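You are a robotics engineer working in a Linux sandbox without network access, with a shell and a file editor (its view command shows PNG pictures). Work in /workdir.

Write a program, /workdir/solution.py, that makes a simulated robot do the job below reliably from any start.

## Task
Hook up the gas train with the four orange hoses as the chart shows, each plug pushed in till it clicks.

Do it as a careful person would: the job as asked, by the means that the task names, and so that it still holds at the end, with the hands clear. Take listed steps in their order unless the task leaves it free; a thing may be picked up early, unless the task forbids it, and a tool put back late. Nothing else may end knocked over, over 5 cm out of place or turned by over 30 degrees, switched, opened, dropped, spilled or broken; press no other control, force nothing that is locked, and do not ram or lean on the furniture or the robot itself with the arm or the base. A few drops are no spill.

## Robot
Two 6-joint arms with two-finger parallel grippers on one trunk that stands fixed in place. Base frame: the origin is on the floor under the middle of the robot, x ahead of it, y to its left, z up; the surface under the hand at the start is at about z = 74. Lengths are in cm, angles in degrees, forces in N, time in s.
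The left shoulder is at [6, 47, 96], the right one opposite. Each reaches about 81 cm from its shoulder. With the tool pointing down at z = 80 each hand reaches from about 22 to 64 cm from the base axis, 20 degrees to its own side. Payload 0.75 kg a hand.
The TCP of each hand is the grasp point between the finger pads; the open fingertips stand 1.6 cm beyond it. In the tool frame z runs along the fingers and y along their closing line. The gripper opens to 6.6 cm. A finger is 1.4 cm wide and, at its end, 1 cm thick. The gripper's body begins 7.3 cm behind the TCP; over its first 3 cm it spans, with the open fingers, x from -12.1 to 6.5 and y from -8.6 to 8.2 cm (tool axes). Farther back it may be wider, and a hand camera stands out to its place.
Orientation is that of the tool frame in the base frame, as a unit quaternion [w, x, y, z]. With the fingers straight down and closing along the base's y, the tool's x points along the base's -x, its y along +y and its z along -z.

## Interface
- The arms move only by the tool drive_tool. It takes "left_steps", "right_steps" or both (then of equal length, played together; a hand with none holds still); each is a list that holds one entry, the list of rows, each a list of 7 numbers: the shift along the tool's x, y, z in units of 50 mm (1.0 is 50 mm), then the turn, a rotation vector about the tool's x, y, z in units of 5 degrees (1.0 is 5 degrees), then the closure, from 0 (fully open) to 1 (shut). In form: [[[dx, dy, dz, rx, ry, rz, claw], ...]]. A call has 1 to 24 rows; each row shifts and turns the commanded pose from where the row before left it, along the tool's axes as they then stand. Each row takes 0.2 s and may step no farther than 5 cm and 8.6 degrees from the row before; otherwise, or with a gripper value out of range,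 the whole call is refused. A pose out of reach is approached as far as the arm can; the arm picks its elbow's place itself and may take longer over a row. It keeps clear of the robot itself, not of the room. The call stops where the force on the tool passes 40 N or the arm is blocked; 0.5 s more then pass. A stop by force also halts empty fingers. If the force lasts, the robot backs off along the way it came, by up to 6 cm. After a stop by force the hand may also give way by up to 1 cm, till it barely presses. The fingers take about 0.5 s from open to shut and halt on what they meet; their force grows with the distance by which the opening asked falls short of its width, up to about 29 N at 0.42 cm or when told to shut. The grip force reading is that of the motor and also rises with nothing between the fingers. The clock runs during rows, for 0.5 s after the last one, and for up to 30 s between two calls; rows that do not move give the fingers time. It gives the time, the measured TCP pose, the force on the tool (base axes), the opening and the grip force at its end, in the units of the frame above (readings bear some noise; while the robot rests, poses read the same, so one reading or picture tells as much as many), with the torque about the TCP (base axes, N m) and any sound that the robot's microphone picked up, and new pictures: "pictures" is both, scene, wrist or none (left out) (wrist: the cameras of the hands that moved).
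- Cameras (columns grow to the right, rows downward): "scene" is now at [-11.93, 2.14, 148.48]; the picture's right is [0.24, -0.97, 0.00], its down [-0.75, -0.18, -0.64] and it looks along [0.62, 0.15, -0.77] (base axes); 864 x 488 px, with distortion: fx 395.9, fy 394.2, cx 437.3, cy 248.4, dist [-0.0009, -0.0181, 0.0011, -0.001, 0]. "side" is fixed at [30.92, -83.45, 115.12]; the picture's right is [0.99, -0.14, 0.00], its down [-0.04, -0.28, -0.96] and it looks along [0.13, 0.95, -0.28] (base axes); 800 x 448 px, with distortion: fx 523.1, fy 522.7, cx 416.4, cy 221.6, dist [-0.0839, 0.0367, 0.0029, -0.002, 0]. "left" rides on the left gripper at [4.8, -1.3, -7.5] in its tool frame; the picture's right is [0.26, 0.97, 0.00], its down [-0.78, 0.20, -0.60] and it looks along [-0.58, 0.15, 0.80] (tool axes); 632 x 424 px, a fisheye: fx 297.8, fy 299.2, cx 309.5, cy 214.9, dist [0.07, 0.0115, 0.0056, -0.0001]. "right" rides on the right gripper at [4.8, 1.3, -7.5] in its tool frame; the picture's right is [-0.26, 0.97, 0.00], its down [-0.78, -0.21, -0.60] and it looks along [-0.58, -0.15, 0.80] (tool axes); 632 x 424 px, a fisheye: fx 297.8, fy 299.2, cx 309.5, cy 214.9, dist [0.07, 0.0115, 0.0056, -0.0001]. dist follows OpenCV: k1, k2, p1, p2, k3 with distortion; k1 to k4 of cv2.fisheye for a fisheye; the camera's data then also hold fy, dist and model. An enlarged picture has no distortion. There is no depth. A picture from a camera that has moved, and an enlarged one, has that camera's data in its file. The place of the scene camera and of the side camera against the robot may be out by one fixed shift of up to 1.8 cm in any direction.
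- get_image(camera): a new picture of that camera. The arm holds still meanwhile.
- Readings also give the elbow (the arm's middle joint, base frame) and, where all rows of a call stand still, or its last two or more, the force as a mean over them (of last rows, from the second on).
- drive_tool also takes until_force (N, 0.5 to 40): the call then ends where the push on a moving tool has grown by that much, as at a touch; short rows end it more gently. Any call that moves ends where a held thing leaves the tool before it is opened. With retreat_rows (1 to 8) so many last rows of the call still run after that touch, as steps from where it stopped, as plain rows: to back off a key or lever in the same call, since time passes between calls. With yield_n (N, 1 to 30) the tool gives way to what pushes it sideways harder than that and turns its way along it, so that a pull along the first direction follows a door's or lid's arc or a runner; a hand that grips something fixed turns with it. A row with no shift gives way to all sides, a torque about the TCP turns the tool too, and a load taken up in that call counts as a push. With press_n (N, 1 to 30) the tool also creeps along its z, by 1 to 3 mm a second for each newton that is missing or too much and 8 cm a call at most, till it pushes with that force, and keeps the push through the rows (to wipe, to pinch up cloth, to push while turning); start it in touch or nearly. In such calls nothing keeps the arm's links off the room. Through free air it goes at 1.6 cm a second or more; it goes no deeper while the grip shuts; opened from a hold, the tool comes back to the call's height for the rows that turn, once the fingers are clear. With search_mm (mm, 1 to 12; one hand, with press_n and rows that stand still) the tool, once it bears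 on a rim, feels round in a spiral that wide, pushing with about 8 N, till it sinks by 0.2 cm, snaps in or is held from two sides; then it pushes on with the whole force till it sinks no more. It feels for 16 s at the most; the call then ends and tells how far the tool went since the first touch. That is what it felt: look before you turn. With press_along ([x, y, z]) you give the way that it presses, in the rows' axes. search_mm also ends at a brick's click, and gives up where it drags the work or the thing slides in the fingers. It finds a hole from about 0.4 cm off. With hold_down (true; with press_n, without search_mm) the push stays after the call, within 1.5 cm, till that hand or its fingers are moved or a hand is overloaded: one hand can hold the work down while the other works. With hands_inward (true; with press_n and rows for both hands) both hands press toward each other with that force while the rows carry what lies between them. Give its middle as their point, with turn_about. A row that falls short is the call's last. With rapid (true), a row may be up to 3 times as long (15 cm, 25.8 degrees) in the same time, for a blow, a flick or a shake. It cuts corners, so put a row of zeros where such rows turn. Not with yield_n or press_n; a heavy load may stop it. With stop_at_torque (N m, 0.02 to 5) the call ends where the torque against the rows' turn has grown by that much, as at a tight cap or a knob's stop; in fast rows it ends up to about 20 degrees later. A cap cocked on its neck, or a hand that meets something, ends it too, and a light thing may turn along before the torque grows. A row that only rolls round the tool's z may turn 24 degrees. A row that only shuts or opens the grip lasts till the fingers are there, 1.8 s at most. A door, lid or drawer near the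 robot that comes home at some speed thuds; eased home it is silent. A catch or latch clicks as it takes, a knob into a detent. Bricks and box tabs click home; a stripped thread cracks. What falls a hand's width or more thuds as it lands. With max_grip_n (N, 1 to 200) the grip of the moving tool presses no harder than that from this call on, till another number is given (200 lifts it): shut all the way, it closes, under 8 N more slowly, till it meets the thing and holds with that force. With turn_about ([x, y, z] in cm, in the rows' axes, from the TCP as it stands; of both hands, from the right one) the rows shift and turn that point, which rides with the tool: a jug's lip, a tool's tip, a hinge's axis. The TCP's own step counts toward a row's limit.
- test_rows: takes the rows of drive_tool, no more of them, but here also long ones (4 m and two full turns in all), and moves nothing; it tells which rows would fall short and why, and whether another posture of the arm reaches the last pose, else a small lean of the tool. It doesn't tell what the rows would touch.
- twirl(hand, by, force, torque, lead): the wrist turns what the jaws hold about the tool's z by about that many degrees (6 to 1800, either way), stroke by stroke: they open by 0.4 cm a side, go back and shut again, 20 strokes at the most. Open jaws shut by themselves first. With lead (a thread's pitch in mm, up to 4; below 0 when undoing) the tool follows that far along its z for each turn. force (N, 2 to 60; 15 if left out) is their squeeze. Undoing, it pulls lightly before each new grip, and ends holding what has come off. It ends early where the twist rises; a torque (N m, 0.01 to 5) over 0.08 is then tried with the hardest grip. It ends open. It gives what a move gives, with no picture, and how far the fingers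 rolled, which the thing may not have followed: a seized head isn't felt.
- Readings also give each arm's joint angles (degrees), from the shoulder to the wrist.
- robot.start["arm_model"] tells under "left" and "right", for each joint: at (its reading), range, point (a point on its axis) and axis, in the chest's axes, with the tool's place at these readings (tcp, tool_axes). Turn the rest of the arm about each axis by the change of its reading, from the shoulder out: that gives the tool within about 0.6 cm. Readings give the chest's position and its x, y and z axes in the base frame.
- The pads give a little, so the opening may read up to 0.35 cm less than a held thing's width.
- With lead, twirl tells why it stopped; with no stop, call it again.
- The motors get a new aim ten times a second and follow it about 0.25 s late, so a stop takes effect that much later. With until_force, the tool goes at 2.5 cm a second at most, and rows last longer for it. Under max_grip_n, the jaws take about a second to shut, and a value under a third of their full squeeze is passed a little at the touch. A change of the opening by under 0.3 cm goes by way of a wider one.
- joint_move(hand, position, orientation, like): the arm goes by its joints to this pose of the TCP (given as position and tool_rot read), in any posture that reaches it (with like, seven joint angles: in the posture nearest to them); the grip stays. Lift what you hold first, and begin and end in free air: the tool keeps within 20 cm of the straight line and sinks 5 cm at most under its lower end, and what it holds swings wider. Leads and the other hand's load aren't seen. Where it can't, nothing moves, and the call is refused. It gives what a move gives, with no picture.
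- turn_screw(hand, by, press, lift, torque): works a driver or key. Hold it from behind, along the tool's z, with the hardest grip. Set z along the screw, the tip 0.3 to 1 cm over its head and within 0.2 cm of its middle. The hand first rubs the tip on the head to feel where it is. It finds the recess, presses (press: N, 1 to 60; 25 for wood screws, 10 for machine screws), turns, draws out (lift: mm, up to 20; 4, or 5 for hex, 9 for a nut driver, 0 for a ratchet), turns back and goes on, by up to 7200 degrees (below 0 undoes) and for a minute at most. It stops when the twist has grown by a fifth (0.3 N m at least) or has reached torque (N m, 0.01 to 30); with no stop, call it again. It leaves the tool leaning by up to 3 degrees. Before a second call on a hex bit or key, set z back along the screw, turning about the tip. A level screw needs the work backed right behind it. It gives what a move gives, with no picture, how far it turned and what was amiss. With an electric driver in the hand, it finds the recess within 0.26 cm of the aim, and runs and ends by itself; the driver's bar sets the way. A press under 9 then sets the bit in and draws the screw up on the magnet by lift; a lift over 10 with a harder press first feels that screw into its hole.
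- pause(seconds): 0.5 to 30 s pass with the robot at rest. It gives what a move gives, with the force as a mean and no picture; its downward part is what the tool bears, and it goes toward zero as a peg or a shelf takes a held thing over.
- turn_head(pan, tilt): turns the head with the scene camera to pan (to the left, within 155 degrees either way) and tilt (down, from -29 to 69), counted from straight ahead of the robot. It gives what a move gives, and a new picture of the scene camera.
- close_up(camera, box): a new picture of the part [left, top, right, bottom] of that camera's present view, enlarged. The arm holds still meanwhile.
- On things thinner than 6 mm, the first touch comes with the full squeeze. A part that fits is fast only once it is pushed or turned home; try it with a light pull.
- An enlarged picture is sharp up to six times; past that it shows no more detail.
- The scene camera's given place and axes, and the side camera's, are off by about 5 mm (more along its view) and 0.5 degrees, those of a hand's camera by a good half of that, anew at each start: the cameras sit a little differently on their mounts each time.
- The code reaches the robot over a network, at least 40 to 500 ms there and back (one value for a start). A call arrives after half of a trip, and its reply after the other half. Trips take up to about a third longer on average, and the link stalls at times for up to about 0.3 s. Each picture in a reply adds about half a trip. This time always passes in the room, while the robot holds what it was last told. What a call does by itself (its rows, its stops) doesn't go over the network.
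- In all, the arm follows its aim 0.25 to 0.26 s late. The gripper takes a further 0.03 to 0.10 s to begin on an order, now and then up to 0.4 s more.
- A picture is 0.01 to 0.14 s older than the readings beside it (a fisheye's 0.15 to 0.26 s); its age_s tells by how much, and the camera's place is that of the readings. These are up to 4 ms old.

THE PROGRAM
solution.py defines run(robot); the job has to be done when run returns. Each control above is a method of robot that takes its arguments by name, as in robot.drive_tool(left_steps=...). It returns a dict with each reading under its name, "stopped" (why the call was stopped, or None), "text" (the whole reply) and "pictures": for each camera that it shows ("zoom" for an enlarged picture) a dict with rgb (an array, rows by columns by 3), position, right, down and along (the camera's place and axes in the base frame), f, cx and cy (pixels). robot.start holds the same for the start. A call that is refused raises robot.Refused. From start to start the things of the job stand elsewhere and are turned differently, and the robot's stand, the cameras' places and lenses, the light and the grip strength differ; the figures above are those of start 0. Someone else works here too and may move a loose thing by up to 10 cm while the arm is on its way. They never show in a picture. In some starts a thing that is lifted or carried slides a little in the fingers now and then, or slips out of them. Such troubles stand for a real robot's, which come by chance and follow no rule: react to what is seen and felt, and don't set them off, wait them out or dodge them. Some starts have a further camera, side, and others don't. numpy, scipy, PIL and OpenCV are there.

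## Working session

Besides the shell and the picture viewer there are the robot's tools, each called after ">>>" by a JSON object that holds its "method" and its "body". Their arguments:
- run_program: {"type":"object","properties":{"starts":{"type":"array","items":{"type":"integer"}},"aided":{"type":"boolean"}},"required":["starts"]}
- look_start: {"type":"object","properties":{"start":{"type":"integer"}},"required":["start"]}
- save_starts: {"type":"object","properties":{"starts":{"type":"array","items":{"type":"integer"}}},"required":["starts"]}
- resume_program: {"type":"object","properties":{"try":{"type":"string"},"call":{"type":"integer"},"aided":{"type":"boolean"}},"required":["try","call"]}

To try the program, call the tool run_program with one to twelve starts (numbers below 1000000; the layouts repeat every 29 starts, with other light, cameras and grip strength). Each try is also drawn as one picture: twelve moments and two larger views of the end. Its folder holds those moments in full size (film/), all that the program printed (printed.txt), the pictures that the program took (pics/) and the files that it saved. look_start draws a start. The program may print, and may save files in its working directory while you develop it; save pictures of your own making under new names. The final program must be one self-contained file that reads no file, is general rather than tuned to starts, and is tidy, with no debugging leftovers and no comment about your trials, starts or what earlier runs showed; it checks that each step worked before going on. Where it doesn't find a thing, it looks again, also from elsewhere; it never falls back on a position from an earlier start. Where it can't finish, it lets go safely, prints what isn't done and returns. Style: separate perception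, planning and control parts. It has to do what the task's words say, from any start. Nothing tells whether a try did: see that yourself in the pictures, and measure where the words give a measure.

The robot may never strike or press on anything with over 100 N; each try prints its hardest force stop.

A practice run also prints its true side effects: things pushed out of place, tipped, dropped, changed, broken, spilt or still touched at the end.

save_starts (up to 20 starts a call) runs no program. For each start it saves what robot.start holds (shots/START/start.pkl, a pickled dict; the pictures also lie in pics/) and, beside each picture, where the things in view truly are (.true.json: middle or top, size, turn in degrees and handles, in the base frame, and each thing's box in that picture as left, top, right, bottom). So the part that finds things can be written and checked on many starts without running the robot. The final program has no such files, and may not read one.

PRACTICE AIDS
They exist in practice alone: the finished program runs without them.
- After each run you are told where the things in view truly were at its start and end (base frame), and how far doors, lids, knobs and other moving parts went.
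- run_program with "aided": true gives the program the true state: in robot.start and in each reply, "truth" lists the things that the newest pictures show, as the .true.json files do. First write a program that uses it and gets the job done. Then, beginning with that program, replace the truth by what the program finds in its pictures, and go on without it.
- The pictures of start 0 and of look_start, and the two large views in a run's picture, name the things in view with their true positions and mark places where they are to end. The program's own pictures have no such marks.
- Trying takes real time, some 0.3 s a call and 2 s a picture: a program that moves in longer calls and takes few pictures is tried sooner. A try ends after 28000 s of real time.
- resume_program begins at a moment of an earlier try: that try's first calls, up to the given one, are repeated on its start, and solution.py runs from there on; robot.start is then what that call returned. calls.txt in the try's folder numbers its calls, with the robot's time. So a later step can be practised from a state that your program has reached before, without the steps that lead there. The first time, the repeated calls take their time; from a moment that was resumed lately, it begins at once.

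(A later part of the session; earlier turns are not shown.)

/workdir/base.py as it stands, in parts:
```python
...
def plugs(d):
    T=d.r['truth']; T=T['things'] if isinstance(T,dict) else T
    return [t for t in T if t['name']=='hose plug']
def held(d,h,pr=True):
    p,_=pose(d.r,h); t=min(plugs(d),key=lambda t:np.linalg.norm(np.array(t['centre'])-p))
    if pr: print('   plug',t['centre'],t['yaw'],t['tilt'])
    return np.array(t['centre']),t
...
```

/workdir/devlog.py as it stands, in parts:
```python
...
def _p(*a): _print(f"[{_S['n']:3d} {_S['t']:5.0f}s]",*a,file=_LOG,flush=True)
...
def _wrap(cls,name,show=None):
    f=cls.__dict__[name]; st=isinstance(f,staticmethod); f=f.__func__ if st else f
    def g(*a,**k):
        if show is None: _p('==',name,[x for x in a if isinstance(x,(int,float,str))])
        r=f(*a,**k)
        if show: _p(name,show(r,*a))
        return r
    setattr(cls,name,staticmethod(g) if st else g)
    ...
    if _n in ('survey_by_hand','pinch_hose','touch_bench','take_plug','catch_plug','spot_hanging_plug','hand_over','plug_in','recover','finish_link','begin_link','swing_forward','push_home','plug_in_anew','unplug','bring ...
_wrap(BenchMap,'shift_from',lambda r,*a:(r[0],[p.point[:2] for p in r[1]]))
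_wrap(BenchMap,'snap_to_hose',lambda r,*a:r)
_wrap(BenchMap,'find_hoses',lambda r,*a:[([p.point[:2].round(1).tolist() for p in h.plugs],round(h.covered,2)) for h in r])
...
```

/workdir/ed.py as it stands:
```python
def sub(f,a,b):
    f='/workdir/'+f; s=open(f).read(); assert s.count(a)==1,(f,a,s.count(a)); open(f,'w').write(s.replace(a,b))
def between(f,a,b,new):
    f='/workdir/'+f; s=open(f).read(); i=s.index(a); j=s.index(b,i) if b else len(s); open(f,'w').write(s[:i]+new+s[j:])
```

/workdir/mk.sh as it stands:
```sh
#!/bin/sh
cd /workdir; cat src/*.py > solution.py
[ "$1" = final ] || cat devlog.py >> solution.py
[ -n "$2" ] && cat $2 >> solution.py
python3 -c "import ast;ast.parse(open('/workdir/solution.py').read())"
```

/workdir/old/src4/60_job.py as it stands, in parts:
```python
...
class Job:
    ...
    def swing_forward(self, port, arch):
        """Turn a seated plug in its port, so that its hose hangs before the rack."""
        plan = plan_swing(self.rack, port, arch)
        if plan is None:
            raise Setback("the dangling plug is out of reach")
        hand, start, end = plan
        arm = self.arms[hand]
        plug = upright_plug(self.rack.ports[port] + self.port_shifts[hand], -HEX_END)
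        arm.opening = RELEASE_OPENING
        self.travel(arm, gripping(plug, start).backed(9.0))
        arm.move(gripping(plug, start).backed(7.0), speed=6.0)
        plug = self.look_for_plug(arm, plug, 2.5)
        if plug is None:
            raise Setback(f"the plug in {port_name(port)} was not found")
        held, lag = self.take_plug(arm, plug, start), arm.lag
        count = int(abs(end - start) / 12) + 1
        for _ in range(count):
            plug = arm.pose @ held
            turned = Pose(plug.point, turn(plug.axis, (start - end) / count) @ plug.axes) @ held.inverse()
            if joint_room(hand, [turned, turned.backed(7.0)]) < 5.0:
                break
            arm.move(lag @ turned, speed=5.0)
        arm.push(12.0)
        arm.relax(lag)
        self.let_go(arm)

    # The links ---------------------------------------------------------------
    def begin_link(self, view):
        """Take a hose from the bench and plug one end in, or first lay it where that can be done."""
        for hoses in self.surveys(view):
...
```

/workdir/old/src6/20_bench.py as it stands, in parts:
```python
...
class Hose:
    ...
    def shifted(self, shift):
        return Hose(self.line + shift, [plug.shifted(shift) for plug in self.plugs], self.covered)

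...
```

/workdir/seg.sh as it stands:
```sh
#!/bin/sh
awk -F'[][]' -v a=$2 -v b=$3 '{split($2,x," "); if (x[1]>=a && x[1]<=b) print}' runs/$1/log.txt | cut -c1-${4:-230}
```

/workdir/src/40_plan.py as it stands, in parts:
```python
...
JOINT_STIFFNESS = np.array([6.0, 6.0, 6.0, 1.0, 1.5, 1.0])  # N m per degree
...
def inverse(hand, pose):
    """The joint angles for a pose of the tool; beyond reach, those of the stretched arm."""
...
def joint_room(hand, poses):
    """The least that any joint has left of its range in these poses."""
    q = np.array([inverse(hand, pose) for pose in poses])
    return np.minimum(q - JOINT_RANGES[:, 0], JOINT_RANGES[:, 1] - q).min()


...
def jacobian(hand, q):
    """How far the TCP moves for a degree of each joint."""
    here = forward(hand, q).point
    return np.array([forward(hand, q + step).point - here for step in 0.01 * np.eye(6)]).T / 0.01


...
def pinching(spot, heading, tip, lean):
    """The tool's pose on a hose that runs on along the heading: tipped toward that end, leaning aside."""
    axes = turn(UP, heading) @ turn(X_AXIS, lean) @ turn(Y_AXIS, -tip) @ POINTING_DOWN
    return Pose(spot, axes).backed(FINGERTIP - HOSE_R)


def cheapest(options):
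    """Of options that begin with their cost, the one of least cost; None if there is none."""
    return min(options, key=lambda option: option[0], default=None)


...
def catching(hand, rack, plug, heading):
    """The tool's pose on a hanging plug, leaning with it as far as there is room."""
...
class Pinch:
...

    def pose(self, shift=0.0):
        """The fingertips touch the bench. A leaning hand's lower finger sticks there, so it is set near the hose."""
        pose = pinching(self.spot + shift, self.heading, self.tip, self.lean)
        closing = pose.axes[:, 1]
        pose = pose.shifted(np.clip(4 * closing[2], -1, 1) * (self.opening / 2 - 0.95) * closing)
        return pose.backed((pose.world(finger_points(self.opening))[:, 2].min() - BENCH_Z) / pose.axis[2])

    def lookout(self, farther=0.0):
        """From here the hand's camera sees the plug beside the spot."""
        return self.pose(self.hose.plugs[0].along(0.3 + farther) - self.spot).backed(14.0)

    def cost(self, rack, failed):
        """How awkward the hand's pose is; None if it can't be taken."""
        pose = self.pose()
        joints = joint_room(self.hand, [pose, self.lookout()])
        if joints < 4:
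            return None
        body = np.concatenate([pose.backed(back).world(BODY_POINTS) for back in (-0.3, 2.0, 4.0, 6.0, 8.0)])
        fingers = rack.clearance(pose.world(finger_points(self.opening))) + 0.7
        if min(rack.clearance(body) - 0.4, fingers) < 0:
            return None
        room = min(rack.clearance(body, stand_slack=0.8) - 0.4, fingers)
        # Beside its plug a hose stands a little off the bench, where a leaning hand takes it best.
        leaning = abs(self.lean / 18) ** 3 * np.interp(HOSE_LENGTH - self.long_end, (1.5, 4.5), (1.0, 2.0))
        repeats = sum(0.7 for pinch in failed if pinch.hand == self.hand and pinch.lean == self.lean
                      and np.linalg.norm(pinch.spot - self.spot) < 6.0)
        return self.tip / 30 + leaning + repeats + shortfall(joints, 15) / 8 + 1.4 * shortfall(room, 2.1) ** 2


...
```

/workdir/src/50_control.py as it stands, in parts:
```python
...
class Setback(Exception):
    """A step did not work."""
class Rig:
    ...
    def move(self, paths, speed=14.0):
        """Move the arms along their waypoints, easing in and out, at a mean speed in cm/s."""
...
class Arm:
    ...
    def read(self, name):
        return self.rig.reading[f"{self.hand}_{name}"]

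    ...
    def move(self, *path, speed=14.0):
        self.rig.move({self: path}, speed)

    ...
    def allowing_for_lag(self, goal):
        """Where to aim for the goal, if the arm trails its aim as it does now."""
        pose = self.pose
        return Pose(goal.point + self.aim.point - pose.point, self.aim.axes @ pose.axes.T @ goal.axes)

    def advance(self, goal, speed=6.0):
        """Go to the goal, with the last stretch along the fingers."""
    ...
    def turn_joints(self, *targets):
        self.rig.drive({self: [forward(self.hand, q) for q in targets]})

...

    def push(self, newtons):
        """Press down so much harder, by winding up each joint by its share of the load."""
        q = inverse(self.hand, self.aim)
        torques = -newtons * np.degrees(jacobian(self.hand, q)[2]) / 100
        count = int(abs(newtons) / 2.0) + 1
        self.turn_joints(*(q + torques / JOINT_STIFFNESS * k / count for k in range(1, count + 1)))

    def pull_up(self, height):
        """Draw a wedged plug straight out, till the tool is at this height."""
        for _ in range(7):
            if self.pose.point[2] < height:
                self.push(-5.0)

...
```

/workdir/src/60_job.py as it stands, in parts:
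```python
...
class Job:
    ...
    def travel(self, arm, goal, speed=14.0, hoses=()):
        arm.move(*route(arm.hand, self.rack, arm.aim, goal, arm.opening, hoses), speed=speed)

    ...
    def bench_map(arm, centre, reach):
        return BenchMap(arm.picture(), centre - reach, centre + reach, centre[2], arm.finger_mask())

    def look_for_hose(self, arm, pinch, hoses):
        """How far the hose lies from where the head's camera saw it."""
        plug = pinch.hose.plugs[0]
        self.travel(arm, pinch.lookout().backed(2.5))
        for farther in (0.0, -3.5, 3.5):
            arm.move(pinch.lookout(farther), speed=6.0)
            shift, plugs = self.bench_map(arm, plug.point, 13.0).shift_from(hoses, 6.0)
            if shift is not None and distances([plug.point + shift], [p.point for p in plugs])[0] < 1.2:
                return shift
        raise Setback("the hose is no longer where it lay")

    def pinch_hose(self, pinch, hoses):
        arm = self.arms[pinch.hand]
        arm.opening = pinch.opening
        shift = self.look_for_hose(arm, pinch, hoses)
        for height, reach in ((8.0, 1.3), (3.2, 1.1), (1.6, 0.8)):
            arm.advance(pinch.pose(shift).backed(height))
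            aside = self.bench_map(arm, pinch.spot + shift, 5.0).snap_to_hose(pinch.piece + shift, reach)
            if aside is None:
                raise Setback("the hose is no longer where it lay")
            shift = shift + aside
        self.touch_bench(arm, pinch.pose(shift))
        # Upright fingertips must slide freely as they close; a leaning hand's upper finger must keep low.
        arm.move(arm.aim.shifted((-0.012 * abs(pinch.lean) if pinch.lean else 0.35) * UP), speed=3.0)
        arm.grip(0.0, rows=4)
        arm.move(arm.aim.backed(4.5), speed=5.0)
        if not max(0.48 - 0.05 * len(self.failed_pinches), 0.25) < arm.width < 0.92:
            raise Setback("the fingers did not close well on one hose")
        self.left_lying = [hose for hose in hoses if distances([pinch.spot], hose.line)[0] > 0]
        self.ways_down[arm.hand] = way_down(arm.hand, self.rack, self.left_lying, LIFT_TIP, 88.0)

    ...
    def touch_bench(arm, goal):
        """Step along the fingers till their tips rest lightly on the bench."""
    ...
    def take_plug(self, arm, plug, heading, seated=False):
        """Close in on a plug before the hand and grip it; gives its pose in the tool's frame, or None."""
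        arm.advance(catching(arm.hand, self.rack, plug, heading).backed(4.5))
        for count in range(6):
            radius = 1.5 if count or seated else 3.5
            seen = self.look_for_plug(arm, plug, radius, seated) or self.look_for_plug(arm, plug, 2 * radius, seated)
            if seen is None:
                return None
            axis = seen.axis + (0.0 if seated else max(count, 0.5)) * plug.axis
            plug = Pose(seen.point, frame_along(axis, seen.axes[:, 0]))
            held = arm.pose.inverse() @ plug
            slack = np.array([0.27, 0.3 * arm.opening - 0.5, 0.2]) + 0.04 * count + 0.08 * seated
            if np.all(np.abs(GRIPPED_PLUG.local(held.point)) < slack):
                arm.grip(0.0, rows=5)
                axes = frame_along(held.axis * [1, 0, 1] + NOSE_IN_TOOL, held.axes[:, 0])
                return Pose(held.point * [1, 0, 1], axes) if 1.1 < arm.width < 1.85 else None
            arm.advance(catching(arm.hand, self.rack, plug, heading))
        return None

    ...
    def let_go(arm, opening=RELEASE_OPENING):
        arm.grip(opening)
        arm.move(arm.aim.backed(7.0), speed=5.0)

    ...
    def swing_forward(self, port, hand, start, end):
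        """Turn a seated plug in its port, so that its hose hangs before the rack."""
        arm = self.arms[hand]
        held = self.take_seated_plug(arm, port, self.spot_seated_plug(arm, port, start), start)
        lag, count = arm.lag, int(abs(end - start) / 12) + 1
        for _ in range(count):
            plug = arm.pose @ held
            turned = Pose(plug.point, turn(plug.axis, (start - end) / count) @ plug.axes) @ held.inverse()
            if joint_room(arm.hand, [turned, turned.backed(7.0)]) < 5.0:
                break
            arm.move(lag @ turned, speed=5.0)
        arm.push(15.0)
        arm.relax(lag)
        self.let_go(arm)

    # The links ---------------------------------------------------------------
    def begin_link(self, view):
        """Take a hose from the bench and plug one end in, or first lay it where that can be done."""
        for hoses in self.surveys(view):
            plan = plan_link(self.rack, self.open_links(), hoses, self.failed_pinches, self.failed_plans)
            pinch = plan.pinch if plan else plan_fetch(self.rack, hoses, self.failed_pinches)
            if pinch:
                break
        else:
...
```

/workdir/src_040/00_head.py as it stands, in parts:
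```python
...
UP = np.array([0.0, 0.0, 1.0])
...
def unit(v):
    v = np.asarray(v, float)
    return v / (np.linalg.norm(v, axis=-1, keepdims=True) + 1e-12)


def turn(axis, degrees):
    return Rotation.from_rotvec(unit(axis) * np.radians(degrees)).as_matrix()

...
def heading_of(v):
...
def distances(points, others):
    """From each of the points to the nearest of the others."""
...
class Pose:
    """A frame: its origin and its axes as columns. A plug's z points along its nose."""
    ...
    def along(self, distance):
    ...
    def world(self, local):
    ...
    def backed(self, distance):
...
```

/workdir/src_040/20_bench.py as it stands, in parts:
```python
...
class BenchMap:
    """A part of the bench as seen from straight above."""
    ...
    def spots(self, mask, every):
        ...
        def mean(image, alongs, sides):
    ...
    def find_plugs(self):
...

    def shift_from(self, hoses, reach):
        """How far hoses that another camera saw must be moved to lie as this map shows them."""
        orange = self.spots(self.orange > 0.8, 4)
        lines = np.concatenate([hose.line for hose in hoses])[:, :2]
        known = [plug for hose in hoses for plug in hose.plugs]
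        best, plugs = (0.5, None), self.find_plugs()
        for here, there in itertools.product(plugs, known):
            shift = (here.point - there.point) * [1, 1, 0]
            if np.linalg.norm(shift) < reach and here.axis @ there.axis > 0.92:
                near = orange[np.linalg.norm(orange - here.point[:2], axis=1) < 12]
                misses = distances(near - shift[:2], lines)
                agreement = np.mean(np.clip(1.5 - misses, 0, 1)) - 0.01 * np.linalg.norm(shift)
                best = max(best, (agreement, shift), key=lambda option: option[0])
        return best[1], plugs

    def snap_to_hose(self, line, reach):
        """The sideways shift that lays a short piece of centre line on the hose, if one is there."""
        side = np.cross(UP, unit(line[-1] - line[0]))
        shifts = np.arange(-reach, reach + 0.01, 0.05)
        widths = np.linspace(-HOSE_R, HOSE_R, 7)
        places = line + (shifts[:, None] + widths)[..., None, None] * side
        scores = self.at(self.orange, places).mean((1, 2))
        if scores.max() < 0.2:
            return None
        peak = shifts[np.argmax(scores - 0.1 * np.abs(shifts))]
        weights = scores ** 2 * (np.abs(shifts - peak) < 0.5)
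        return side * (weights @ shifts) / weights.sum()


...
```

```bash
cd /workdir; python3 - <<'E'
from ed import *
between('src/20_bench.py','    def shift_from(','    def snap_to_hose(','''    def matches(self, hoses, plug, reach):
        """The ways of laying hoses that another camera saw on those of this map, by one of their plugs:
        each a misfit from 0 to 1 and a motion."""
        orange = self.spots(self.orange > 0.8, 4)
        lines = np.concatenate([hose.line for hose in hoses])
        for here in self.find_plugs():
            if np.linalg.norm(here.point - plug.point) < reach and here.axis @ plug.axis > 0.9:
                near = orange[np.linalg.norm(orange - here.point[:2], axis=1) < 12]
                for angle in range(-13, 14):
                    motion = Pose(here.point, turn(UP, angle)) @ Pose(-plug.point, np.eye(3))
                    misses = distances(near, motion.world(lines)[:, :2])
                    yield np.mean(np.clip(misses - 0.35, 0, 1)) + 0.002 * abs(angle), motion

''')
sub('src/40_plan.py','''    def pose(self, shift=0.0):''','''    def pose(self, spot):''')
sub('src/40_plan.py','pinching(self.spot + shift, self.heading','pinching(spot, self.heading')
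sub('src/40_plan.py','self.pose(self.hose.plugs[0].along(0.3 + farther) - self.spot).backed(14.0)','self.pose(self.hose.plugs[0].along(0.3 + farther)).backed(14.0)')
sub('src/40_plan.py','''        pose = self.pose()
''','''        pose = self.pose(self.spot)
''')
between('src/60_job.py','    def look_for_hose(',"        # Upright fingertips",'''    def look_for_hose(self, arm, pinch, hoses):
        """The motion that takes the hose from where the survey put it to where this hand finds it."""
        plug, options = pinch.hose.plugs[0], []
        self.travel(arm, pinch.lookout().backed(2.5))
        for farther, allowed in ((0.0, 0.3), (-3.5, 0.45), (3.5, 0.7)):
            arm.move(pinch.lookout(farther), speed=6.0)
            options += self.bench_map(arm, plug.point, 13.0).matches(hoses, plug, 6.5)
            if options and cheapest(options)[0] < allowed:
                return cheapest(options)[1]
        raise Setback("the hose is no longer where it lay")

    def pinch_hose(self, pinch, hoses):
        arm = self.arms[pinch.hand]
        arm.opening = pinch.opening
        motion = self.look_for_hose(arm, pinch, hoses)
        for height, reach in ((8.0, 1.3), (3.2, 1.1), (1.6, 0.8)):
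            spot = motion.world(pinch.spot)
            arm.advance(pinch.pose(spot).backed(height))
            aside = self.bench_map(arm, spot, 5.0).snap_to_hose(motion.world(pinch.piece), reach)
            if aside is None:
                raise Setback("the hose is no longer where it lay")
            motion = motion.shifted(aside)
        self.touch_bench(arm, pinch.pose(motion.world(pinch.spot)))
''')
sub('devlog.py',"_wrap(BenchMap,'shift_from',lambda r,*a:(r[0],[p.point[:2] for p in r[1]]))\n","""_ma=BenchMap.matches
def _matches(self,hoses,plug,reach):
    r=list(_ma(self,hoses,plug,reach)); b=cheapest(r); _p('MATCH',b and (round(b[0],2),b[1].world(plug.point)-plug.point,round(heading_of(b[1].axes[:,0])))); return r
BenchMap.matches=_matches
""")
E
grep -n "swing\|ARCH\|Setback" runs/043_start320/log.txt | cut -c1-120; cat t_swing.py
```

```text
87:[ 57   135s] ARCH 111
88:[ 57   135s] == swing_forward [3, 'left', -10, 20]
108:[ 75   182s] ARCH 135
248:[168   405s] ARCH -96
249:[168   405s] == swing_forward [0, 'left', 40, -5]
257:[174   425s] Setback: the hand met something
265:[180   436s] ARCH -90
266:[180   436s] == swing_forward [0, 'left', 40, -10]
288:[200   488s] ARCH -129
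430:[293   701s] ARCH 114
572:[386   914s] ARCH 111
573:[386   914s] == swing_forward [7, 'right', -25, 5]
593:[404   960s] ARCH 141
from dev import *
from functools import lru_cache
import collections
L={}
for s in range(29):
    p=load(f'shots/{s}/pics/000_scene.png')
racks=[(53.8,26),(53.8,16),(53.8,37),(46.3,15),(46.3,32),(41.8,21)]
_ph=port_headings; cache={}
def port_headings(hand,rack,port,held=GRIPPED_PLUG,spare=5.0):
    k=(hand,rack.ports[0,0],rack.ports[0,1],frozenset(rack.plugged),port,spare)
    if k not in cache: cache[k]=_ph(hand,rack,port,held,spare)
    return cache[k]
for x,y in racks[int(sys.argv[1])::2]:
    r=Rack(np.array([[x,y-o,PORT_Z] for o in PORT_OFFSETS]))
    for link in LINKS:
        for hand in HANDS:
            first,second=link if hand=='left' else link[::-1]
            r.plugged=set(range(8))-set(link)
            if not [1 for c,h in port_headings(hand,r,first)]: continue
            r.plugged.add(first); out=[]
            for a0 in (60,85,100,120,140,160,175,190,210):
                a=wrap(-SIDE[hand]*a0); n=0
                while n<6:
                    plan=plan_second_plug(r,first,second,a)
                    if plan and abs(a)>=113-4*n: break
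                    sw=plan_swing(r,first,second,a,0.0)
                    if not sw: n='X' if not plan else f'{n}t'; break
                    a=wrap(a+sw[2]-sw[1]); n+=1
                out.append(str(n))
            print(x,y,first,second,hand,' '.join(out),flush=True)
```

```bash
cd /workdir; ./seg.sh 043_start320 168 201 200; ./seg.sh 043_start320 57 75 200
```

```text
[168   405s] OPEN [4, 5, 6, 7]
[168   405s] == finish_link [0, 2]
[168   405s] ARCH -96
[168   405s] == swing_forward [0, 'left', 40, -5]
[169   413s]     l [45.51 19.29 96.32] F[-3  4  0] w2.65 q[ 56  29  86 -60  82 114] 
[170   414s]     l [46.73 19.9  95.68] F[ 0 -1  2] w2.65 q[ 54  30  86 -61  80 115] 
[171   414s] PlugFinder find [52.71 24.47 91.04] [ 0.01  0.05 -1.  ] s0.48 d[ 0.98  0.18 -0.1 ] 
[171   414s] == take_plug [40]
[172   420s]     l [49.46 21.7  93.82] F[-3  2  2] w2.66 q[ 50  32  87 -63  76 115] 
[173   420s] PlugFinder find [52.72 24.72 91.03] [ 0.1   0.17 -0.98] s0.43 d[ 0.02  0.25 -0.01] 
[174   425s]     l [51.66 23.04 92.91] F[-13   1  12] w2.77 q[ 47  33  87 -66  72 116] 
[174   425s] Setback: the hand met something
[174   425s] == recover [1]
[175   426s]     l [51.71 23.06 92.92] F[-14   1  11] w2.75 q[ 47  33  87 -66  72 116] 
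[176   428s]     l [48.21 21.15 94.01] F[ 0  1 -4] w2.67 q[ 52  32  86 -62  79 115] 
[177   434s]     l [ 28.04  42.73 103.86] F[ 3 -1  1] w2.67 q[ 11 -25 119   0  87  11] 
[178   435s]     l [ 27.97  42.9  103.87] F[-1  0  2] w2.67 q[ 11 -25 119   0  87  10] 
[180   436s] OPEN [4, 5, 6, 7]
[180   436s] == finish_link [0, 2]
[180   436s] ARCH -90
[180   436s] == swing_forward [0, 'left', 40, -10]
[181   444s]     l [45.32 19.5  95.61] F[-3  6  0] w2.67 q[ 56  30  87 -60  82 114] 
[182   445s]     l [46.58 20.09 94.84] F[ 1 -2  2] w2.67 q[ 54  30  87 -61  80 115] 
[183   445s] PlugFinder find [52.63 24.26 91.06] [-0.    0.04 -1.  ] s0.49 d[ 0.91 -0.03 -0.07] 
[183   445s] == take_plug [40]
[184   451s]     l [49.28 21.78 93.79] F[-3  4  2] w2.67 q[ 50  32  87 -63  76 115] 
[185   451s] PlugFinder find [52.68 24.55 91.03] [ 0.04  0.08 -1.  ] s0.45 d[ 0.05  0.29 -0.03] 
[186   456s]     l [52.29 23.94 92.07] F[-4  1  4] w2.71 q[ 46  34  87 -66  71 116] 
[187   456s] PlugFinder find [52.55 24.55 91.01] [ 0.33  0.45 -0.83] s0.42 d[-0.14 -0.   -0.02] 
[188   461s]     l [52.08 24.39 91.97] F[-15   6   6] w1.47 q[ 46  34  87 -65  72 116] 
[189   463s]     l [51.85 24.37 91.91] F[-14   1   9] w1.42 q[ 46  30  96 -71  64 116] 
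[190   466s]     l [51.68 24.35 91.83] F[-17   4   9] w1.41 q[ 45  26 103 -78  56 116] 
[191   468s]     l [51.64 24.42 91.75] F[-22   4  11] w1.41 q[ 43  22 109 -86  47 118] 
[192   470s]     l [51.69 24.5  91.64] F[-24   6  12] w1.41 q[ 40  19 115 -97  38 122] 
[193   472s]     l [51.88 24.6  91.37] F[-24   8  11] w1.41 q[  36   17  119 -115   28  130] 
[194   475s]     l [51.86 24.6  91.35] F[-16   7  17] w1.39 q[  36   17  119 -115   28  130] 
[195   477s]     l [52.02 24.61 91.28] F[-26   8  12] w1.39 q[  35   17  119 -118   27  133] 
[196   478s]     l [52.26 24.61 91.01] F[-4  2  2] w2.67 q[  35   18  119 -118   27  133] 
[197   481s]     l [46.76 25.53 94.13] F[ 4 -3 -3] w2.67 q[  39    6  128 -108   29  126] 
[198   486s]     l [ 27.85  42.89 103.34] F[ 1 -1 -1] w2.67 q[ 11 -25 120   0  87  11] 
[200   488s] OPEN [2, 4, 5, 6, 7]
[200   488s] == finish_link [0, 2]
[200   488s] ARCH -129
[200   488s] == catch_plug [20]
[200   488s] == spot_hanging_plug [20]
[201   494s]     l [32.5  10.96 88.24] F[-1  6  1] w6.58 q[ 73  26 103 -56  64 128] 
[ 57   135s] OPEN [0, 2, 4, 5, 6, 7]
[ 57   135s] == finish_link [3, 1]
[ 57   135s] ARCH 111
[ 57   135s] == swing_forward [3, 'left', -10, 20]
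[ 58   142s]     l [44.52  6.03 96.11] F[-2  4  1] w2.74 q[ 61  24  95 -76  44 102] 
[ 59   144s]     l [45.74  5.43 95.06] F[-3  5  2] w2.74 q[ 59  27  93 -76  42 102] 
[ 60   144s] PlugFinder find [51.32  3.21 91.19] [ 0.03 -0.02 -1.  ] s0.48 d[-0.98 -0.92  0.39] 
[ 60   144s] == take_plug [-10]
[ 61   149s]     l [47.24  3.78 94.21] F[-4  6  1] w2.74 q[ 59  31  88 -77  42 102] 
[ 62   149s] PlugFinder find [51.93  3.29 91.05] [ 0.11  0.03 -0.99] s0.41 d[ 0.61  0.08 -0.15] 
[ 63   154s]     l [51.69  3.22 91.62] F[-4  5  1] w2.74 q[ 55  39  80 -79  40 101] 
[ 64   154s] PlugFinder find [51.73  3.46 91.13] [ 0.04 -0.01 -1.  ] s0.46 d[-0.2   0.18  0.09] 
[ 65   160s]     l [52.1   3.56 91.69] F[-5  5  3] w1.41 q[ 55  39  80 -78  40 100] 
[ 66   162s]     l [52.25  3.68 91.8 ] F[-4  6  1] w1.41 q[ 57  43  72 -73  51 100] 
[ 67   164s]     l [52.4   3.86 91.84] F[-3  8  1] w1.41 q[ 58  48  62 -68  62  98] 
[ 68   166s]     l [52.53  4.   91.89] F[-7 11  1] w1.41 q[ 59  56  48 -65  73  96] 
[ 69   169s]     l [52.58  3.97 91.84] F[ 1  1 16] w1.41 q[ 58  56  47 -64  74  96] 
[ 70   171s]     l [52.57  3.98 91.87] F[-8 13  0] w1.41 q[ 58  56  46 -64  74  96] 
[ 71   172s]     l [52.63  3.84 91.68] F[-5  9  0] w2.72 q[ 58  56  47 -64  74  96] 
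[ 72   175s]     l [46.93  1.77 93.92] F[  5 -12  -2] w2.72 q[ 65  52  50 -63  80  97] 
[ 73   180s]     l [ 28.1   42.83 103.97] F[ 4 -2  2] w2.72 q[ 10 -26 119   0  86  10] 
[ 75   182s] OPEN [0, 1, 4, 5, 6, 7]
[ 75   182s] == finish_link [3, 1]
[ 75   182s] ARCH 135
[ 75   182s] == catch_plug [0]
[ 75   182s] == spot_hanging_plug [0]
```

```bash
cd /workdir; python3 - <<'E'
from ed import *
between('src/50_control.py','    def push(self, newtons):','    def pull_up(','''    def exert(self, force):
        """Add this to the force that the tool exerts, by winding up each joint by its share of the load."""
        q = inverse(self.hand, self.aim)
        torques = np.degrees(force @ jacobian(self.hand, q)) / 100
        count = int(np.linalg.norm(force) / 2.0) + 1
        self.turn_joints(*(q + torques / JOINT_STIFFNESS * k / count for k in range(1, count + 1)))

    def push(self, newtons):
        self.exert(-newtons * UP)

    def give_way(self):
        """Of the load on something fixed that the hand holds, keep only a light push downward."""
        load = np.array(self.read("wrist_force")) - 4.0 * UP
        if np.linalg.norm(load) > 8.0:
            self.exert(load - 3.0 * unit(load))

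''')
between('src/60_job.py','        lag, count = arm.lag, int(abs(end - start) / 12) + 1','    # The links ---','''        count = int(abs(end - start) / 12) + 1
        for _ in range(count):
            arm.give_way()
            plug = arm.pose @ held
            turned = Pose(plug.point, turn(plug.axis, (start - end) / count) @ plug.axes) @ held.inverse()
            if joint_room(arm.hand, [turned, turned.backed(7.0)]) < 5.0:
                break
            arm.move(arm.allowing_for_lag(turned), speed=5.0)
        arm.give_way()
        arm.push(20.0 - arm.support)
        arm.give_way()
        self.let_go(arm)

''')
sub('src/60_job.py','''            arm.advance(catching(arm.hand, self.rack, plug, heading))
        return None''','''            # Beside a port the fingers open less, so they stop once more short of the plug.
            arm.advance(catching(arm.hand, self.rack, plug, heading).backed(2.8 if seated and not count else 0.0))
        return None''')
E
./mk.sh dev; grep -n "swing_forward" runs/043_start*/log.txt | cut -c1-120
```

```text
runs/043_start319/log.txt:524:[346   792s] == swing_forward [7, 'right', -25, 0]
runs/043_start319/log.txt:545:[364   834s] == swing_forward [7, 'right', -30, 10]
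runs/043_start320/log.txt:88:[ 57   135s] == swing_forward [3, 'left', -10, 20]
runs/043_start320/log.txt:249:[168   405s] == swing_forward [0, 'left', 40, -5]
runs/043_start320/log.txt:266:[180   436s] == swing_forward [0, 'left', 40, -10]
runs/043_start320/log.txt:573:[386   914s] == swing_forward [7, 'right', -25, 5]
runs/043_start321/log.txt:120:[ 73   164s] == swing_forward [2, 'left', -10, 10]
runs/043_start321/log.txt:614:[391   851s] == swing_forward [7, 'right', -30, -5]
runs/043_start322/log.txt:103:[ 71   147s] == swing_forward [4, 'left', 10, -25]
runs/043_start322/log.txt:578:[385   812s] == swing_forward [0, 'left', 35, 0]
runs/043_start322/log.txt:597:[399   839s] == swing_forward [0, 'left', 35, -10]
runs/043_start323/log.txt:179:[128   280s] == swing_forward [3, 'left', -25, 25]
runs/043_start323/log.txt:343:[240   562s] == swing_forward [5, 'right', -20, 10]
runs/043_start323/log.txt:518:[361   862s] == swing_forward [7, 'right', -30, 5]
runs/043_start323/log.txt:705:[484  1166s] == swing_forward [0, 'left', 30, -5]
runs/043_start325/log.txt:267:[180   420s] == swing_forward [0, 'left', 40, -5]
runs/043_start326/log.txt:383:[245   650s] == swing_forward [7, 'right', -25, 5]
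runs/043_start326/log.txt:556:[365   953s] == swing_forward [0, 'left', 35, -5]
runs/043_start327/log.txt:224:[149   315s] == swing_forward [0, 'left', 30, -5]
runs/043_start327/log.txt:551:[367   770s] == swing_forward [7, 'right', -30, 5]
runs/043_start328/log.txt:226:[155   329s] == swing_forward [1, 'left', 20, -5]
runs/043_start329/log.txt:266:[190   401s] == swing_forward [7, 'right', -35, 5]
runs/043_start329/log.txt:641:[430   921s] == swing_forward [0, 'left', 35, 5]
runs/043_start330/log.txt:116:[ 75   187s] == swing_forward [3, 'left', -10, 25]
runs/043_start330/log.txt:428:[284   700s] == swing_forward [7, 'right', -25, 10]
```

>>> {"method": "run_program", "body": {"starts": [320,322,325,330]}}

```text
start 320: the program ran to its end; ended at 998 s after 431 calls; force stops 0; side effects: none; picture: runs/044_start320/film.png
truly, at the start (base frame, cm): orange hose middle [43.3, 5.5, 74.4]; hose plug middle [43.1, 20.9, 74.7], turned -178.0 degrees; hose plug middle [42.9, -10.0, 74.7], turned 178.0 degrees; orange hose middle [36.3, 6.2, 74.9]; hose plug middle [36.9, 21.6, 74.7], turned -1.0 degrees; hose plug middle [34.1, -9.1, 74.7], turned -10.0 degrees; orange hose middle [38.9, -7.3, 74.8]; hose plug middle [34.6, 7.6, 74.8], turned 21.0 degrees; hose plug middle [42.9, -22.3, 74.8], turned 16.0 degrees; orange hose middle [36.7, -7.4, 74.8]; hose plug middle [42.4, 6.8, 74.8], turned -14.0 degrees; hose plug middle [27.8, -19.9, 74.7], turned -40.0 degrees; ampoule case middle [38.5, 47.0, 74.9], turned -10.0 degrees
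truly, at the end (base frame, cm): orange hose middle [51.9, -15.9, 99.0]; hose plug middle [52.4, -11.0, 90.8], turned 67.0 degrees; hose plug middle [52.5, -20.0, 90.8], turned -32.0 degrees; orange hose middle [52.4, 11.1, 98.8]; hose plug middle [52.5, 17.0, 90.8], turned 65.0 degrees; hose plug middle [52.5, 5.0, 90.8], turned 7.0 degrees; orange hose middle [52.3, -2.1, 99.0]; hose plug middle [52.4, 1.0, 90.9], turned -55.0 degrees; hose plug middle [52.5, -7.1, 90.8], turned 130.0 degrees; orange hose middle [52.4, 18.9, 98.6]; hose plug middle [52.5, 26.0, 90.8], turned -110.0 degrees; hose plug middle [52.5, 13.0, 90.8], turned 73.0 degrees; ampoule case middle [38.5, 47.0, 74.9], turned -10.0 degrees; brown mailer right inner wall middle [39.8, 56.3, 74.1], turned to 0.0 degrees (shut 90.0, open 0.0); brown mailer right wall top middle [39.8, 59.5, 74.1], turned to 0.0 degrees (shut 90.0, open 0.0); brown mailer right front ear middle [31.6, 63.6, 74.1], turned to -0.0 degrees (shut 90.0, open 0.0)
truly, parts that move: brown mailer right inner wall turns from 90 (shut) to 0 (open) degrees: 0 at the start, 0 to 0 on the way, 0 at the end; brown mailer right wall top turns from 90 (shut) to 0 (open) degrees: 0 at the start, 0 to 0 on the way, 0 at the end; brown mailer right front ear turns from 90 (shut) to 0 (open) degrees: -0 at the start, -0 to -0 on the way, -0 at the end
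[30] The hanging plug was badly gripped.

start 322: the program ran to its end; ended at 162 s after 85 calls; force stops 0; side effects: none; picture: runs/044_start322/film.png
truly, at the start (base frame, cm): orange hose middle [44.3, 11.5, 74.4]; hose plug middle [45.2, 27.0, 74.7], turned 177.0 degrees; hose plug middle [43.4, -4.0, 74.7], turned 177.0 degrees; orange hose middle [39.1, 3.2, 74.4]; hose plug middle [39.0, 18.7, 74.7], turned -179.0 degrees; hose plug middle [39.4, -12.3, 74.7], turned -179.0 degrees; orange hose middle [34.0, 5.2, 74.4]; hose plug middle [33.3, 20.7, 74.7], turned -178.0 degrees; hose plug middle [34.6, -10.3, 74.7], turned -178.0 degrees; orange hose middle [28.5, 5.8, 74.4]; hose plug middle [29.2, 21.3, 74.7], turned 177.0 degrees; hose plug middle [27.9, -9.6, 74.7], turned 177.0 degrees; ampoule case middle [38.5, 47.0, 74.9], turned -10.0 degrees
truly, at the end (base frame, cm): orange hose middle [44.3, 11.5, 74.4]; hose plug middle [45.2, 27.0, 74.7], turned 177.0 degrees; hose plug middle [43.4, -4.0, 74.7], turned 177.0 degrees; orange hose middle [39.3, 3.2, 74.4]; hose plug middle [39.5, 18.7, 74.7], turned 179.0 degrees; hose plug middle [39.4, -12.3, 74.7], turned -179.0 degrees; orange hose middle [52.2, -8.0, 92.6]; hose plug middle [52.5, 1.0, 90.8], turned 50.0 degrees; hose plug middle [52.4, -15.6, 81.1], turned -44.0 degrees; orange hose middle [28.2, 5.8, 74.4]; hose plug middle [28.1, 21.3, 74.7], turned -178.0 degrees; hose plug middle [27.9, -9.7, 74.7], turned 178.0 degrees; pressure plate middle [50.0, -56.0, 75.1], turned -90.0 degrees; new cartridge middle [60.0, -50.0, 77.0], turned -90.0 degrees
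truly, parts that move: brown mailer right inner wall turns from 90 (shut) to 0 (open) degrees: 0 at the start, 0 to 0 on the way, 0 at the end; brown mailer right wall top turns from 90 (shut) to 0 (open) degrees: 0 at the start, 0 to 0 on the way, 0 at the end; brown mailer right front ear turns from 90 (shut) to 0 (open) degrees: -0 at the start, -0 to -0 on the way, -0 at the end
[30] The hanging plug was badly gripped.
[73] Setback: a pose was out of reach
[75] Setback: a pose was out of reach
[77] Setback: a pose was out of reach
[79] Setback: a pose was out of reach
[81] Setback: a pose was out of reach
[83] Setback: a pose was out of reach
[85] Setback: a pose was out of reach
[85] Not done: the blue port of the gas in is not joined to the white port of the trap.
[85] Not done: the red port of the trap is not joined to the red port of the washer.
[85] Not done: the white port of the washer is not joined to the red port of the dryer.
[85] Not done: the white port of the dryer is not joined to the red port of the bubbler.

start 325: the program ran to its end; ended at 862 s after 373 calls; force stops 0; side effects: none; picture: runs/044_start325/film.png
truly, at the start (base frame, cm): orange hose middle [41.7, 7.8, 74.4]; hose plug middle [39.7, 23.2, 74.7], turned -173.0 degrees; hose plug middle [43.7, -7.6, 74.7], turned -173.0 degrees; orange hose middle [40.2, -6.9, 74.4]; hose plug middle [38.6, 8.6, 74.7], turned -174.0 degrees; hose plug middle [41.9, -22.3, 74.7], turned -174.0 degrees; orange hose middle [35.5, -10.4, 74.4]; hose plug middle [34.9, 5.1, 74.7], turned -178.0 degrees; hose plug middle [36.0, -25.9, 74.7], turned -178.0 degrees; orange hose middle [28.1, -14.7, 74.4]; hose plug middle [27.7, 0.8, 74.7], turned -178.0 degrees;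 hose plug middle [28.5, -30.2, 74.7], turned -178.0 degrees; ampoule case middle [38.5, 42.0, 74.9], turned -10.0 degrees
truly, at the end (base frame, cm): orange hose middle [52.2, -20.0, 98.9]; hose plug middle [52.4, -16.0, 90.8], turned 27.0 degrees; hose plug middle [52.6, -25.0, 90.8], turned 103.0 degrees; orange hose middle [52.0, -7.8, 99.1]; hose plug middle [52.5, -4.0, 90.8], turned 91.0 degrees; hose plug middle [52.5, -12.1, 90.8], turned -27.0 degrees; orange hose middle [52.7, 6.4, 98.8]; hose plug middle [52.4, 12.0, 90.8], turned 55.0 degrees; hose plug middle [52.6, 0.0, 90.9], turned 106.0 degrees; orange hose middle [52.0, 14.3, 98.6]; hose plug middle [52.5, 21.0, 90.8], turned -105.0 degrees; hose plug middle [52.5, 8.0, 90.8], turned -27.0 degrees; ampoule case middle [38.5, 42.0, 74.9], turned -10.0 degrees; brown mailer right inner wall middle [39.8, 51.3, 74.1], turned to 0.0 degrees (shut 90.0, open 0.0); brown mailer right front ear middle [31.6, 58.6, 74.1], turned to -0.0 degrees (shut 90.0, open 0.0); brown mailer right wall top middle [39.8, 54.5, 74.1], turned to 0.0 degrees (shut 90.0, open 0.0)
truly, parts that move: brown mailer right inner wall turns from 90 (shut) to 0 (open) degrees: 0 at the start, 0 to 0 on the way, 0 at the end; brown mailer right front ear turns from 90 (shut) to 0 (open) degrees: -0 at the start, -0 to -0 on the way, -0 at the end; brown mailer right wall top turns from 90 (shut) to 0 (open) degrees: 0 at the start, 0 to 0 on the way, 0 at the end; brown mailer right outer wall turns from 90 (shut) to 0 (open) degrees: -0 at the start, -0 to -0 on the way, -0 at the end

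start 330: the program ran to its end; ended at 979 s after 413 calls; force stops 0; side effects: none; picture: runs/044_start330/film.png
truly, at the start (base frame, cm): orange hose middle [44.9, 7.1, 74.4]; hose plug middle [44.7, 22.6, 74.7], turned -179.0 degrees; hose plug middle [45.2, -8.4, 74.7], turned -179.0 degrees; orange hose middle [40.8, -1.0, 74.4]; hose plug middle [40.0, 14.5, 74.7], turned -177.0 degrees; hose plug middle [41.6, -16.4, 74.7], turned -177.0 degrees; orange hose middle [36.0, 10.6, 74.4]; hose plug middle [35.5, 26.1, 74.7], turned -178.0 degrees; hose plug middle [36.5, -4.9, 74.7], turned -178.0 degrees; orange hose middle [30.4, 3.6, 74.4]; hose plug middle [32.9, 18.9, 74.7], turned 171.0 degrees; hose plug middle [28.1, -11.7, 74.7], turned 171.0 degrees
truly, at the end (base frame, cm): orange hose middle [51.6, 19.0, 98.7]; hose plug middle [52.5, 26.0, 90.8], turned 54.0 degrees; hose plug middle [52.5, 13.0, 90.8], turned -101.0 degrees; orange hose middle [52.4, -15.4, 99.0]; hose plug middle [52.5, -10.9, 90.8], turned 73.0 degrees; hose plug middle [52.5, -20.1, 90.9], turned 1.0 degrees; orange hose middle [52.1, 10.5, 98.8]; hose plug middle [52.5, 17.0, 90.9], turned 45.0 degrees; hose plug middle [52.4, 5.0, 90.8], turned -98.0 degrees; orange hose middle [52.1, -3.4, 99.0]; hose plug middle [52.5, 1.0, 90.8], turned -96.0 degrees; hose plug middle [52.4, -7.0, 90.9], turned -53.0 degrees; ampoule case middle [38.5, 47.0, 74.9], turned -10.0 degrees; brown mailer right inner wall middle [39.8, 56.3, 74.1], turned to 0.0 degrees (shut 90.0, open 0.0); brown mailer right wall top middle [39.8, 59.5, 74.1], turned to 0.0 degrees (shut 90.0, open 0.0); brown mailer right front ear middle [31.6, 63.6, 74.1], turned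 to -0.0 degrees (shut 90.0, open 0.0)
truly, parts that move: brown mailer right inner wall turns from 90 (shut) to 0 (open) degrees: 0 at the start, 0 to 0 on the way, 0 at the end; brown mailer right wall top turns from 90 (shut) to 0 (open) degrees: 0 at the start, 0 to 0 on the way, 0 at the end; brown mailer right front ear turns from 90 (shut) to 0 (open) degrees: -0 at the start, -0 to -0 on the way, -0 at the end
[73] The hanging plug was badly gripped.
```

```bash
cd /workdir; ./seg.sh 044_start322 60 85 330; tail -25 runs/044_start322/calls.txt | cut -c1-300
```

```text
[ 60   124s]     l [51.71 -0.61 92.93] F[-2  5  5] w1.49 q[ 56  42  70 -66  38  86] 
[ 61   125s]     l [51.66 -0.6  92.72] F[0 2 6] w1.38 q[ 56  42  70 -66  38  86] 
[ 62   126s]     l [51.71 -0.59 92.63] F[ 1 -1  8] w1.38 q[ 56  42  70 -66  38  86] 
[ 63   127s]     l [51.7  -0.61 92.56] F[ 2 -1  9] w1.38 q[ 56  42  70 -66  38  86] 
[ 64   128s]     l [51.72 -0.6  92.48] F[ 1 -1 12] w1.37 q[ 56  42  70 -66  38  86] 
[ 65   129s]     l [51.69 -0.57 92.04] F[ 6 -5 11] w1.37 q[ 56  42  70 -66  37  86] ['heard: snap']
[ 66   130s]     l [51.71 -0.56 92.03] F[ 2  2 13] w1.37 q[ 56  42  70 -65  38  85] 
[ 67   132s]     l [51.72 -0.54 92.06] F[-4  6  0] w1.37 q[ 56  42  70 -65  38  85] 
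[ 68   133s]     l [51.72 -0.58 92.07] F[-2  3  2] w2.69 q[ 56  42  70 -65  38  85] 
[ 69   136s]     l [46.43  0.91 94.94] F[ 5 -8 -2] w2.69 q[ 60  32  82 -66  41  90] 
[ 70   141s]     l [ 28.03  42.88 104.13] F[ 4 -3  2] w2.69 q[ 10 -26 119   0  87  11] 
[ 72   142s] OPEN [0, 1, 2, 3, 5, 6, 7]
[ 72   142s] == finish_link [4, 5]
[ 72   142s] ARCH -90
[ 72   142s] == swing_forward [4, 'left', 20, -25]
[ 73   149s]     l [42.25 -3.11 96.62] F[-2  5  0] w2.69 q[ 70  66  16 -60  94  84] ['left hand out of reach, approached as far as the arm can: row 23 (row 23: the arm is stretched; short by 0.9 cm and 0.0 degrees)']
[ 73   149s] Setback: a pose was out of reach
[ 73   149s] == recover [1]
[ 74   151s]     l [42.25 -3.12 96.62] F[-3  6  0] w2.69 q[ 70  66  16 -60  94  84] 
[ 75   152s]     l [40.44 -3.66 97.63] F[-1  2  1] w2.69 q[ 72  67  13 -61  97  82] ['left hand out of reach, approached as far as the arm can: row 2 (row 2: joint 2 at its end (1 is at the shoulder); short by 1.3 cm and 0.0 degrees)']
[ 75   152s] Setback: a pose was out of reach
[ 75   152s] == recover [2]
[ 76   153s]     l [40.44 -3.66 97.65] F[-1  2  2] w2.69 q[ 72  67  13 -61  97  82] 
[ 77   154s]     l [40.4  -3.46 97.72] F[ 0  0 -1] w2.69 q[ 72  67  13 -61  98  81] ['left hand out of reach, approached as far as the arm can: row 2 (row 2: the arm is stretched; short by 2.3 cm and 0.0 degrees)']
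[ 77   154s] Setback: a pose was out of reach
[ 77   154s] == recover [3]
[ 78   155s]     l [40.4  -3.46 97.75] F[-2  0 -1] w2.69 q[ 72  67  13 -61  98  81] 
[ 79   156s]     l [40.34 -3.33 97.82] F[ 0  0 -2] w2.69 q[ 72  67  12 -61  98  80] ['left hand out of reach, approached as far as the arm can: row 2 (row 2: the arm is stretched; short by 2.3 cm and 0.0 degrees)']
[ 79   156s] Setback: a pose was out of reach
[ 79   156s] == recover [4]
[ 80   157s]     l [40.34 -3.34 97.87] F[ 1  0 -2] w2.69 q[ 72  67  12 -61  98  80] 
[ 81   158s]     l [40.3  -3.22 98.51] F[ 1  0 -3] w2.69 q[ 72  66  12 -61  98  80] ['left hand out of reach, approached as far as the arm can: row 2 (row 2: the arm is stretched; short by 1.7 cm and 0.0 degrees)']
[ 81   158s] Setback: a pose was out of reach
[ 81   158s] == recover [5]
[ 82   159s]     l [40.29 -3.2  98.56] F[ 0 -1 -3] w2.69 q[ 72  66  12 -61  98  80] 
[ 83   160s]     l [ 40.18  -2.99 100.26] F[ 0  0 -3] w2.69 q[ 72  65  12 -61  99  78] ['left hand out of reach, approached as far as the arm can: row 2 (row 2: the arm is stretched; short by 1.1 cm and 0.0 degrees)']
[ 83   160s] Setback: a pose was out of reach
[ 83   160s] == recover [6]
[ 84   161s]     l [ 40.18  -2.99 100.31] F[ 1 -2 -2] w2.69 q[ 72  64  12 -61  99  78] 
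[ 85   162s]     l [ 40.15  -2.88 101.23] F[ 2 -2 -3] w2.69 q[ 72  63  13 -61  99  78] ['left hand out of reach, approached as far as the arm can: row 2 (row 2: the arm is stretched; short by 1.5 cm and 0.0 degrees)']
[ 85   162s] Setback: a pose was out of reach
[ 85   162s] Not done: the blue port of the gas in is not joined to the white port of the trap.
[ 85   162s] Not done: the red port of the trap is not joined to the red port of the washer.
[ 85   162s] Not done: the white port of the washer is not joined to the red port of the dryer.
[ 85   162s] Not done: the white port of the dryer is not joined to the red port of the bubbler.
61 124.9 s drive_tool
62 125.9 s drive_tool
63 126.9 s drive_tool
64 127.9 s drive_tool
65 128.8 s drive_tool
66 129.8 s drive_tool
67 132.0 s drive_tool
68 133.4 s drive_tool
69 135.7 s drive_tool
70 140.7 s drive_tool
71 141.8 s turn_head
72 141.9 s close_up
73 149.4 s drive_tool
74 150.6 s drive_tool
75 151.6 s drive_tool
76 152.8 s drive_tool
77 153.7 s drive_tool
78 154.9 s drive_tool
79 155.9 s drive_tool
80 157.1 s drive_tool
81 158.1 s drive_tool
82 159.2 s drive_tool
83 160.2 s drive_tool
84 161.4 s drive_tool
85 162.3 s drive_tool
```

```bash
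cd /workdir; for s in 320 325 330; do grep -n "swing_forward\|MATCH" runs/044_start$s/log.txt | cut -c1-120; done
```

```text
9:[  6    16s] MATCH (np.float64(0.01), array([ 0.47, -0.08,  0.  ]), -2)
114:[ 71   160s] == swing_forward [3, 'left', -10, 20]
200:[133   309s] MATCH (np.float64(0.01), array([ 0.62, -0.54,  0.  ]), -2)
357:[233   539s] MATCH (np.float64(0.01), array([-0.32,  1.14,  0.  ]), 0)
498:[323   751s] MATCH (np.float64(0.0), array([ 0.69, -0.28,  0.  ]), -1)
578:[378   871s] == swing_forward [7, 'right', -25, 5]
9:[  6    18s] MATCH (np.float64(0.01), array([-2.69,  0.22,  0.  ]), 7)
152:[ 98   229s] MATCH (np.float64(0.0), array([0.26, 0.34, 0.  ]), 0)
299:[192   457s] MATCH (np.float64(0.02), array([-1.05,  0.44,  0.  ]), 8)
449:[289   674s] MATCH (np.float64(0.02), array([-1.16,  0.12,  0.  ]), 10)
9:[  6    17s] MATCH (np.float64(0.01), array([-0.46,  0.19,  0.  ]), -7)
178:[116   285s] MATCH (np.float64(0.02), array([0.89, 0.11, 0.  ]), -6)
318:[208   499s] MATCH (np.float64(0.06), array([ 1.74, -1.04,  0.  ]), 4)
488:[316   760s] MATCH (np.float64(0.03), array([ 1.01, -0.74,  0.  ]), -8)
```

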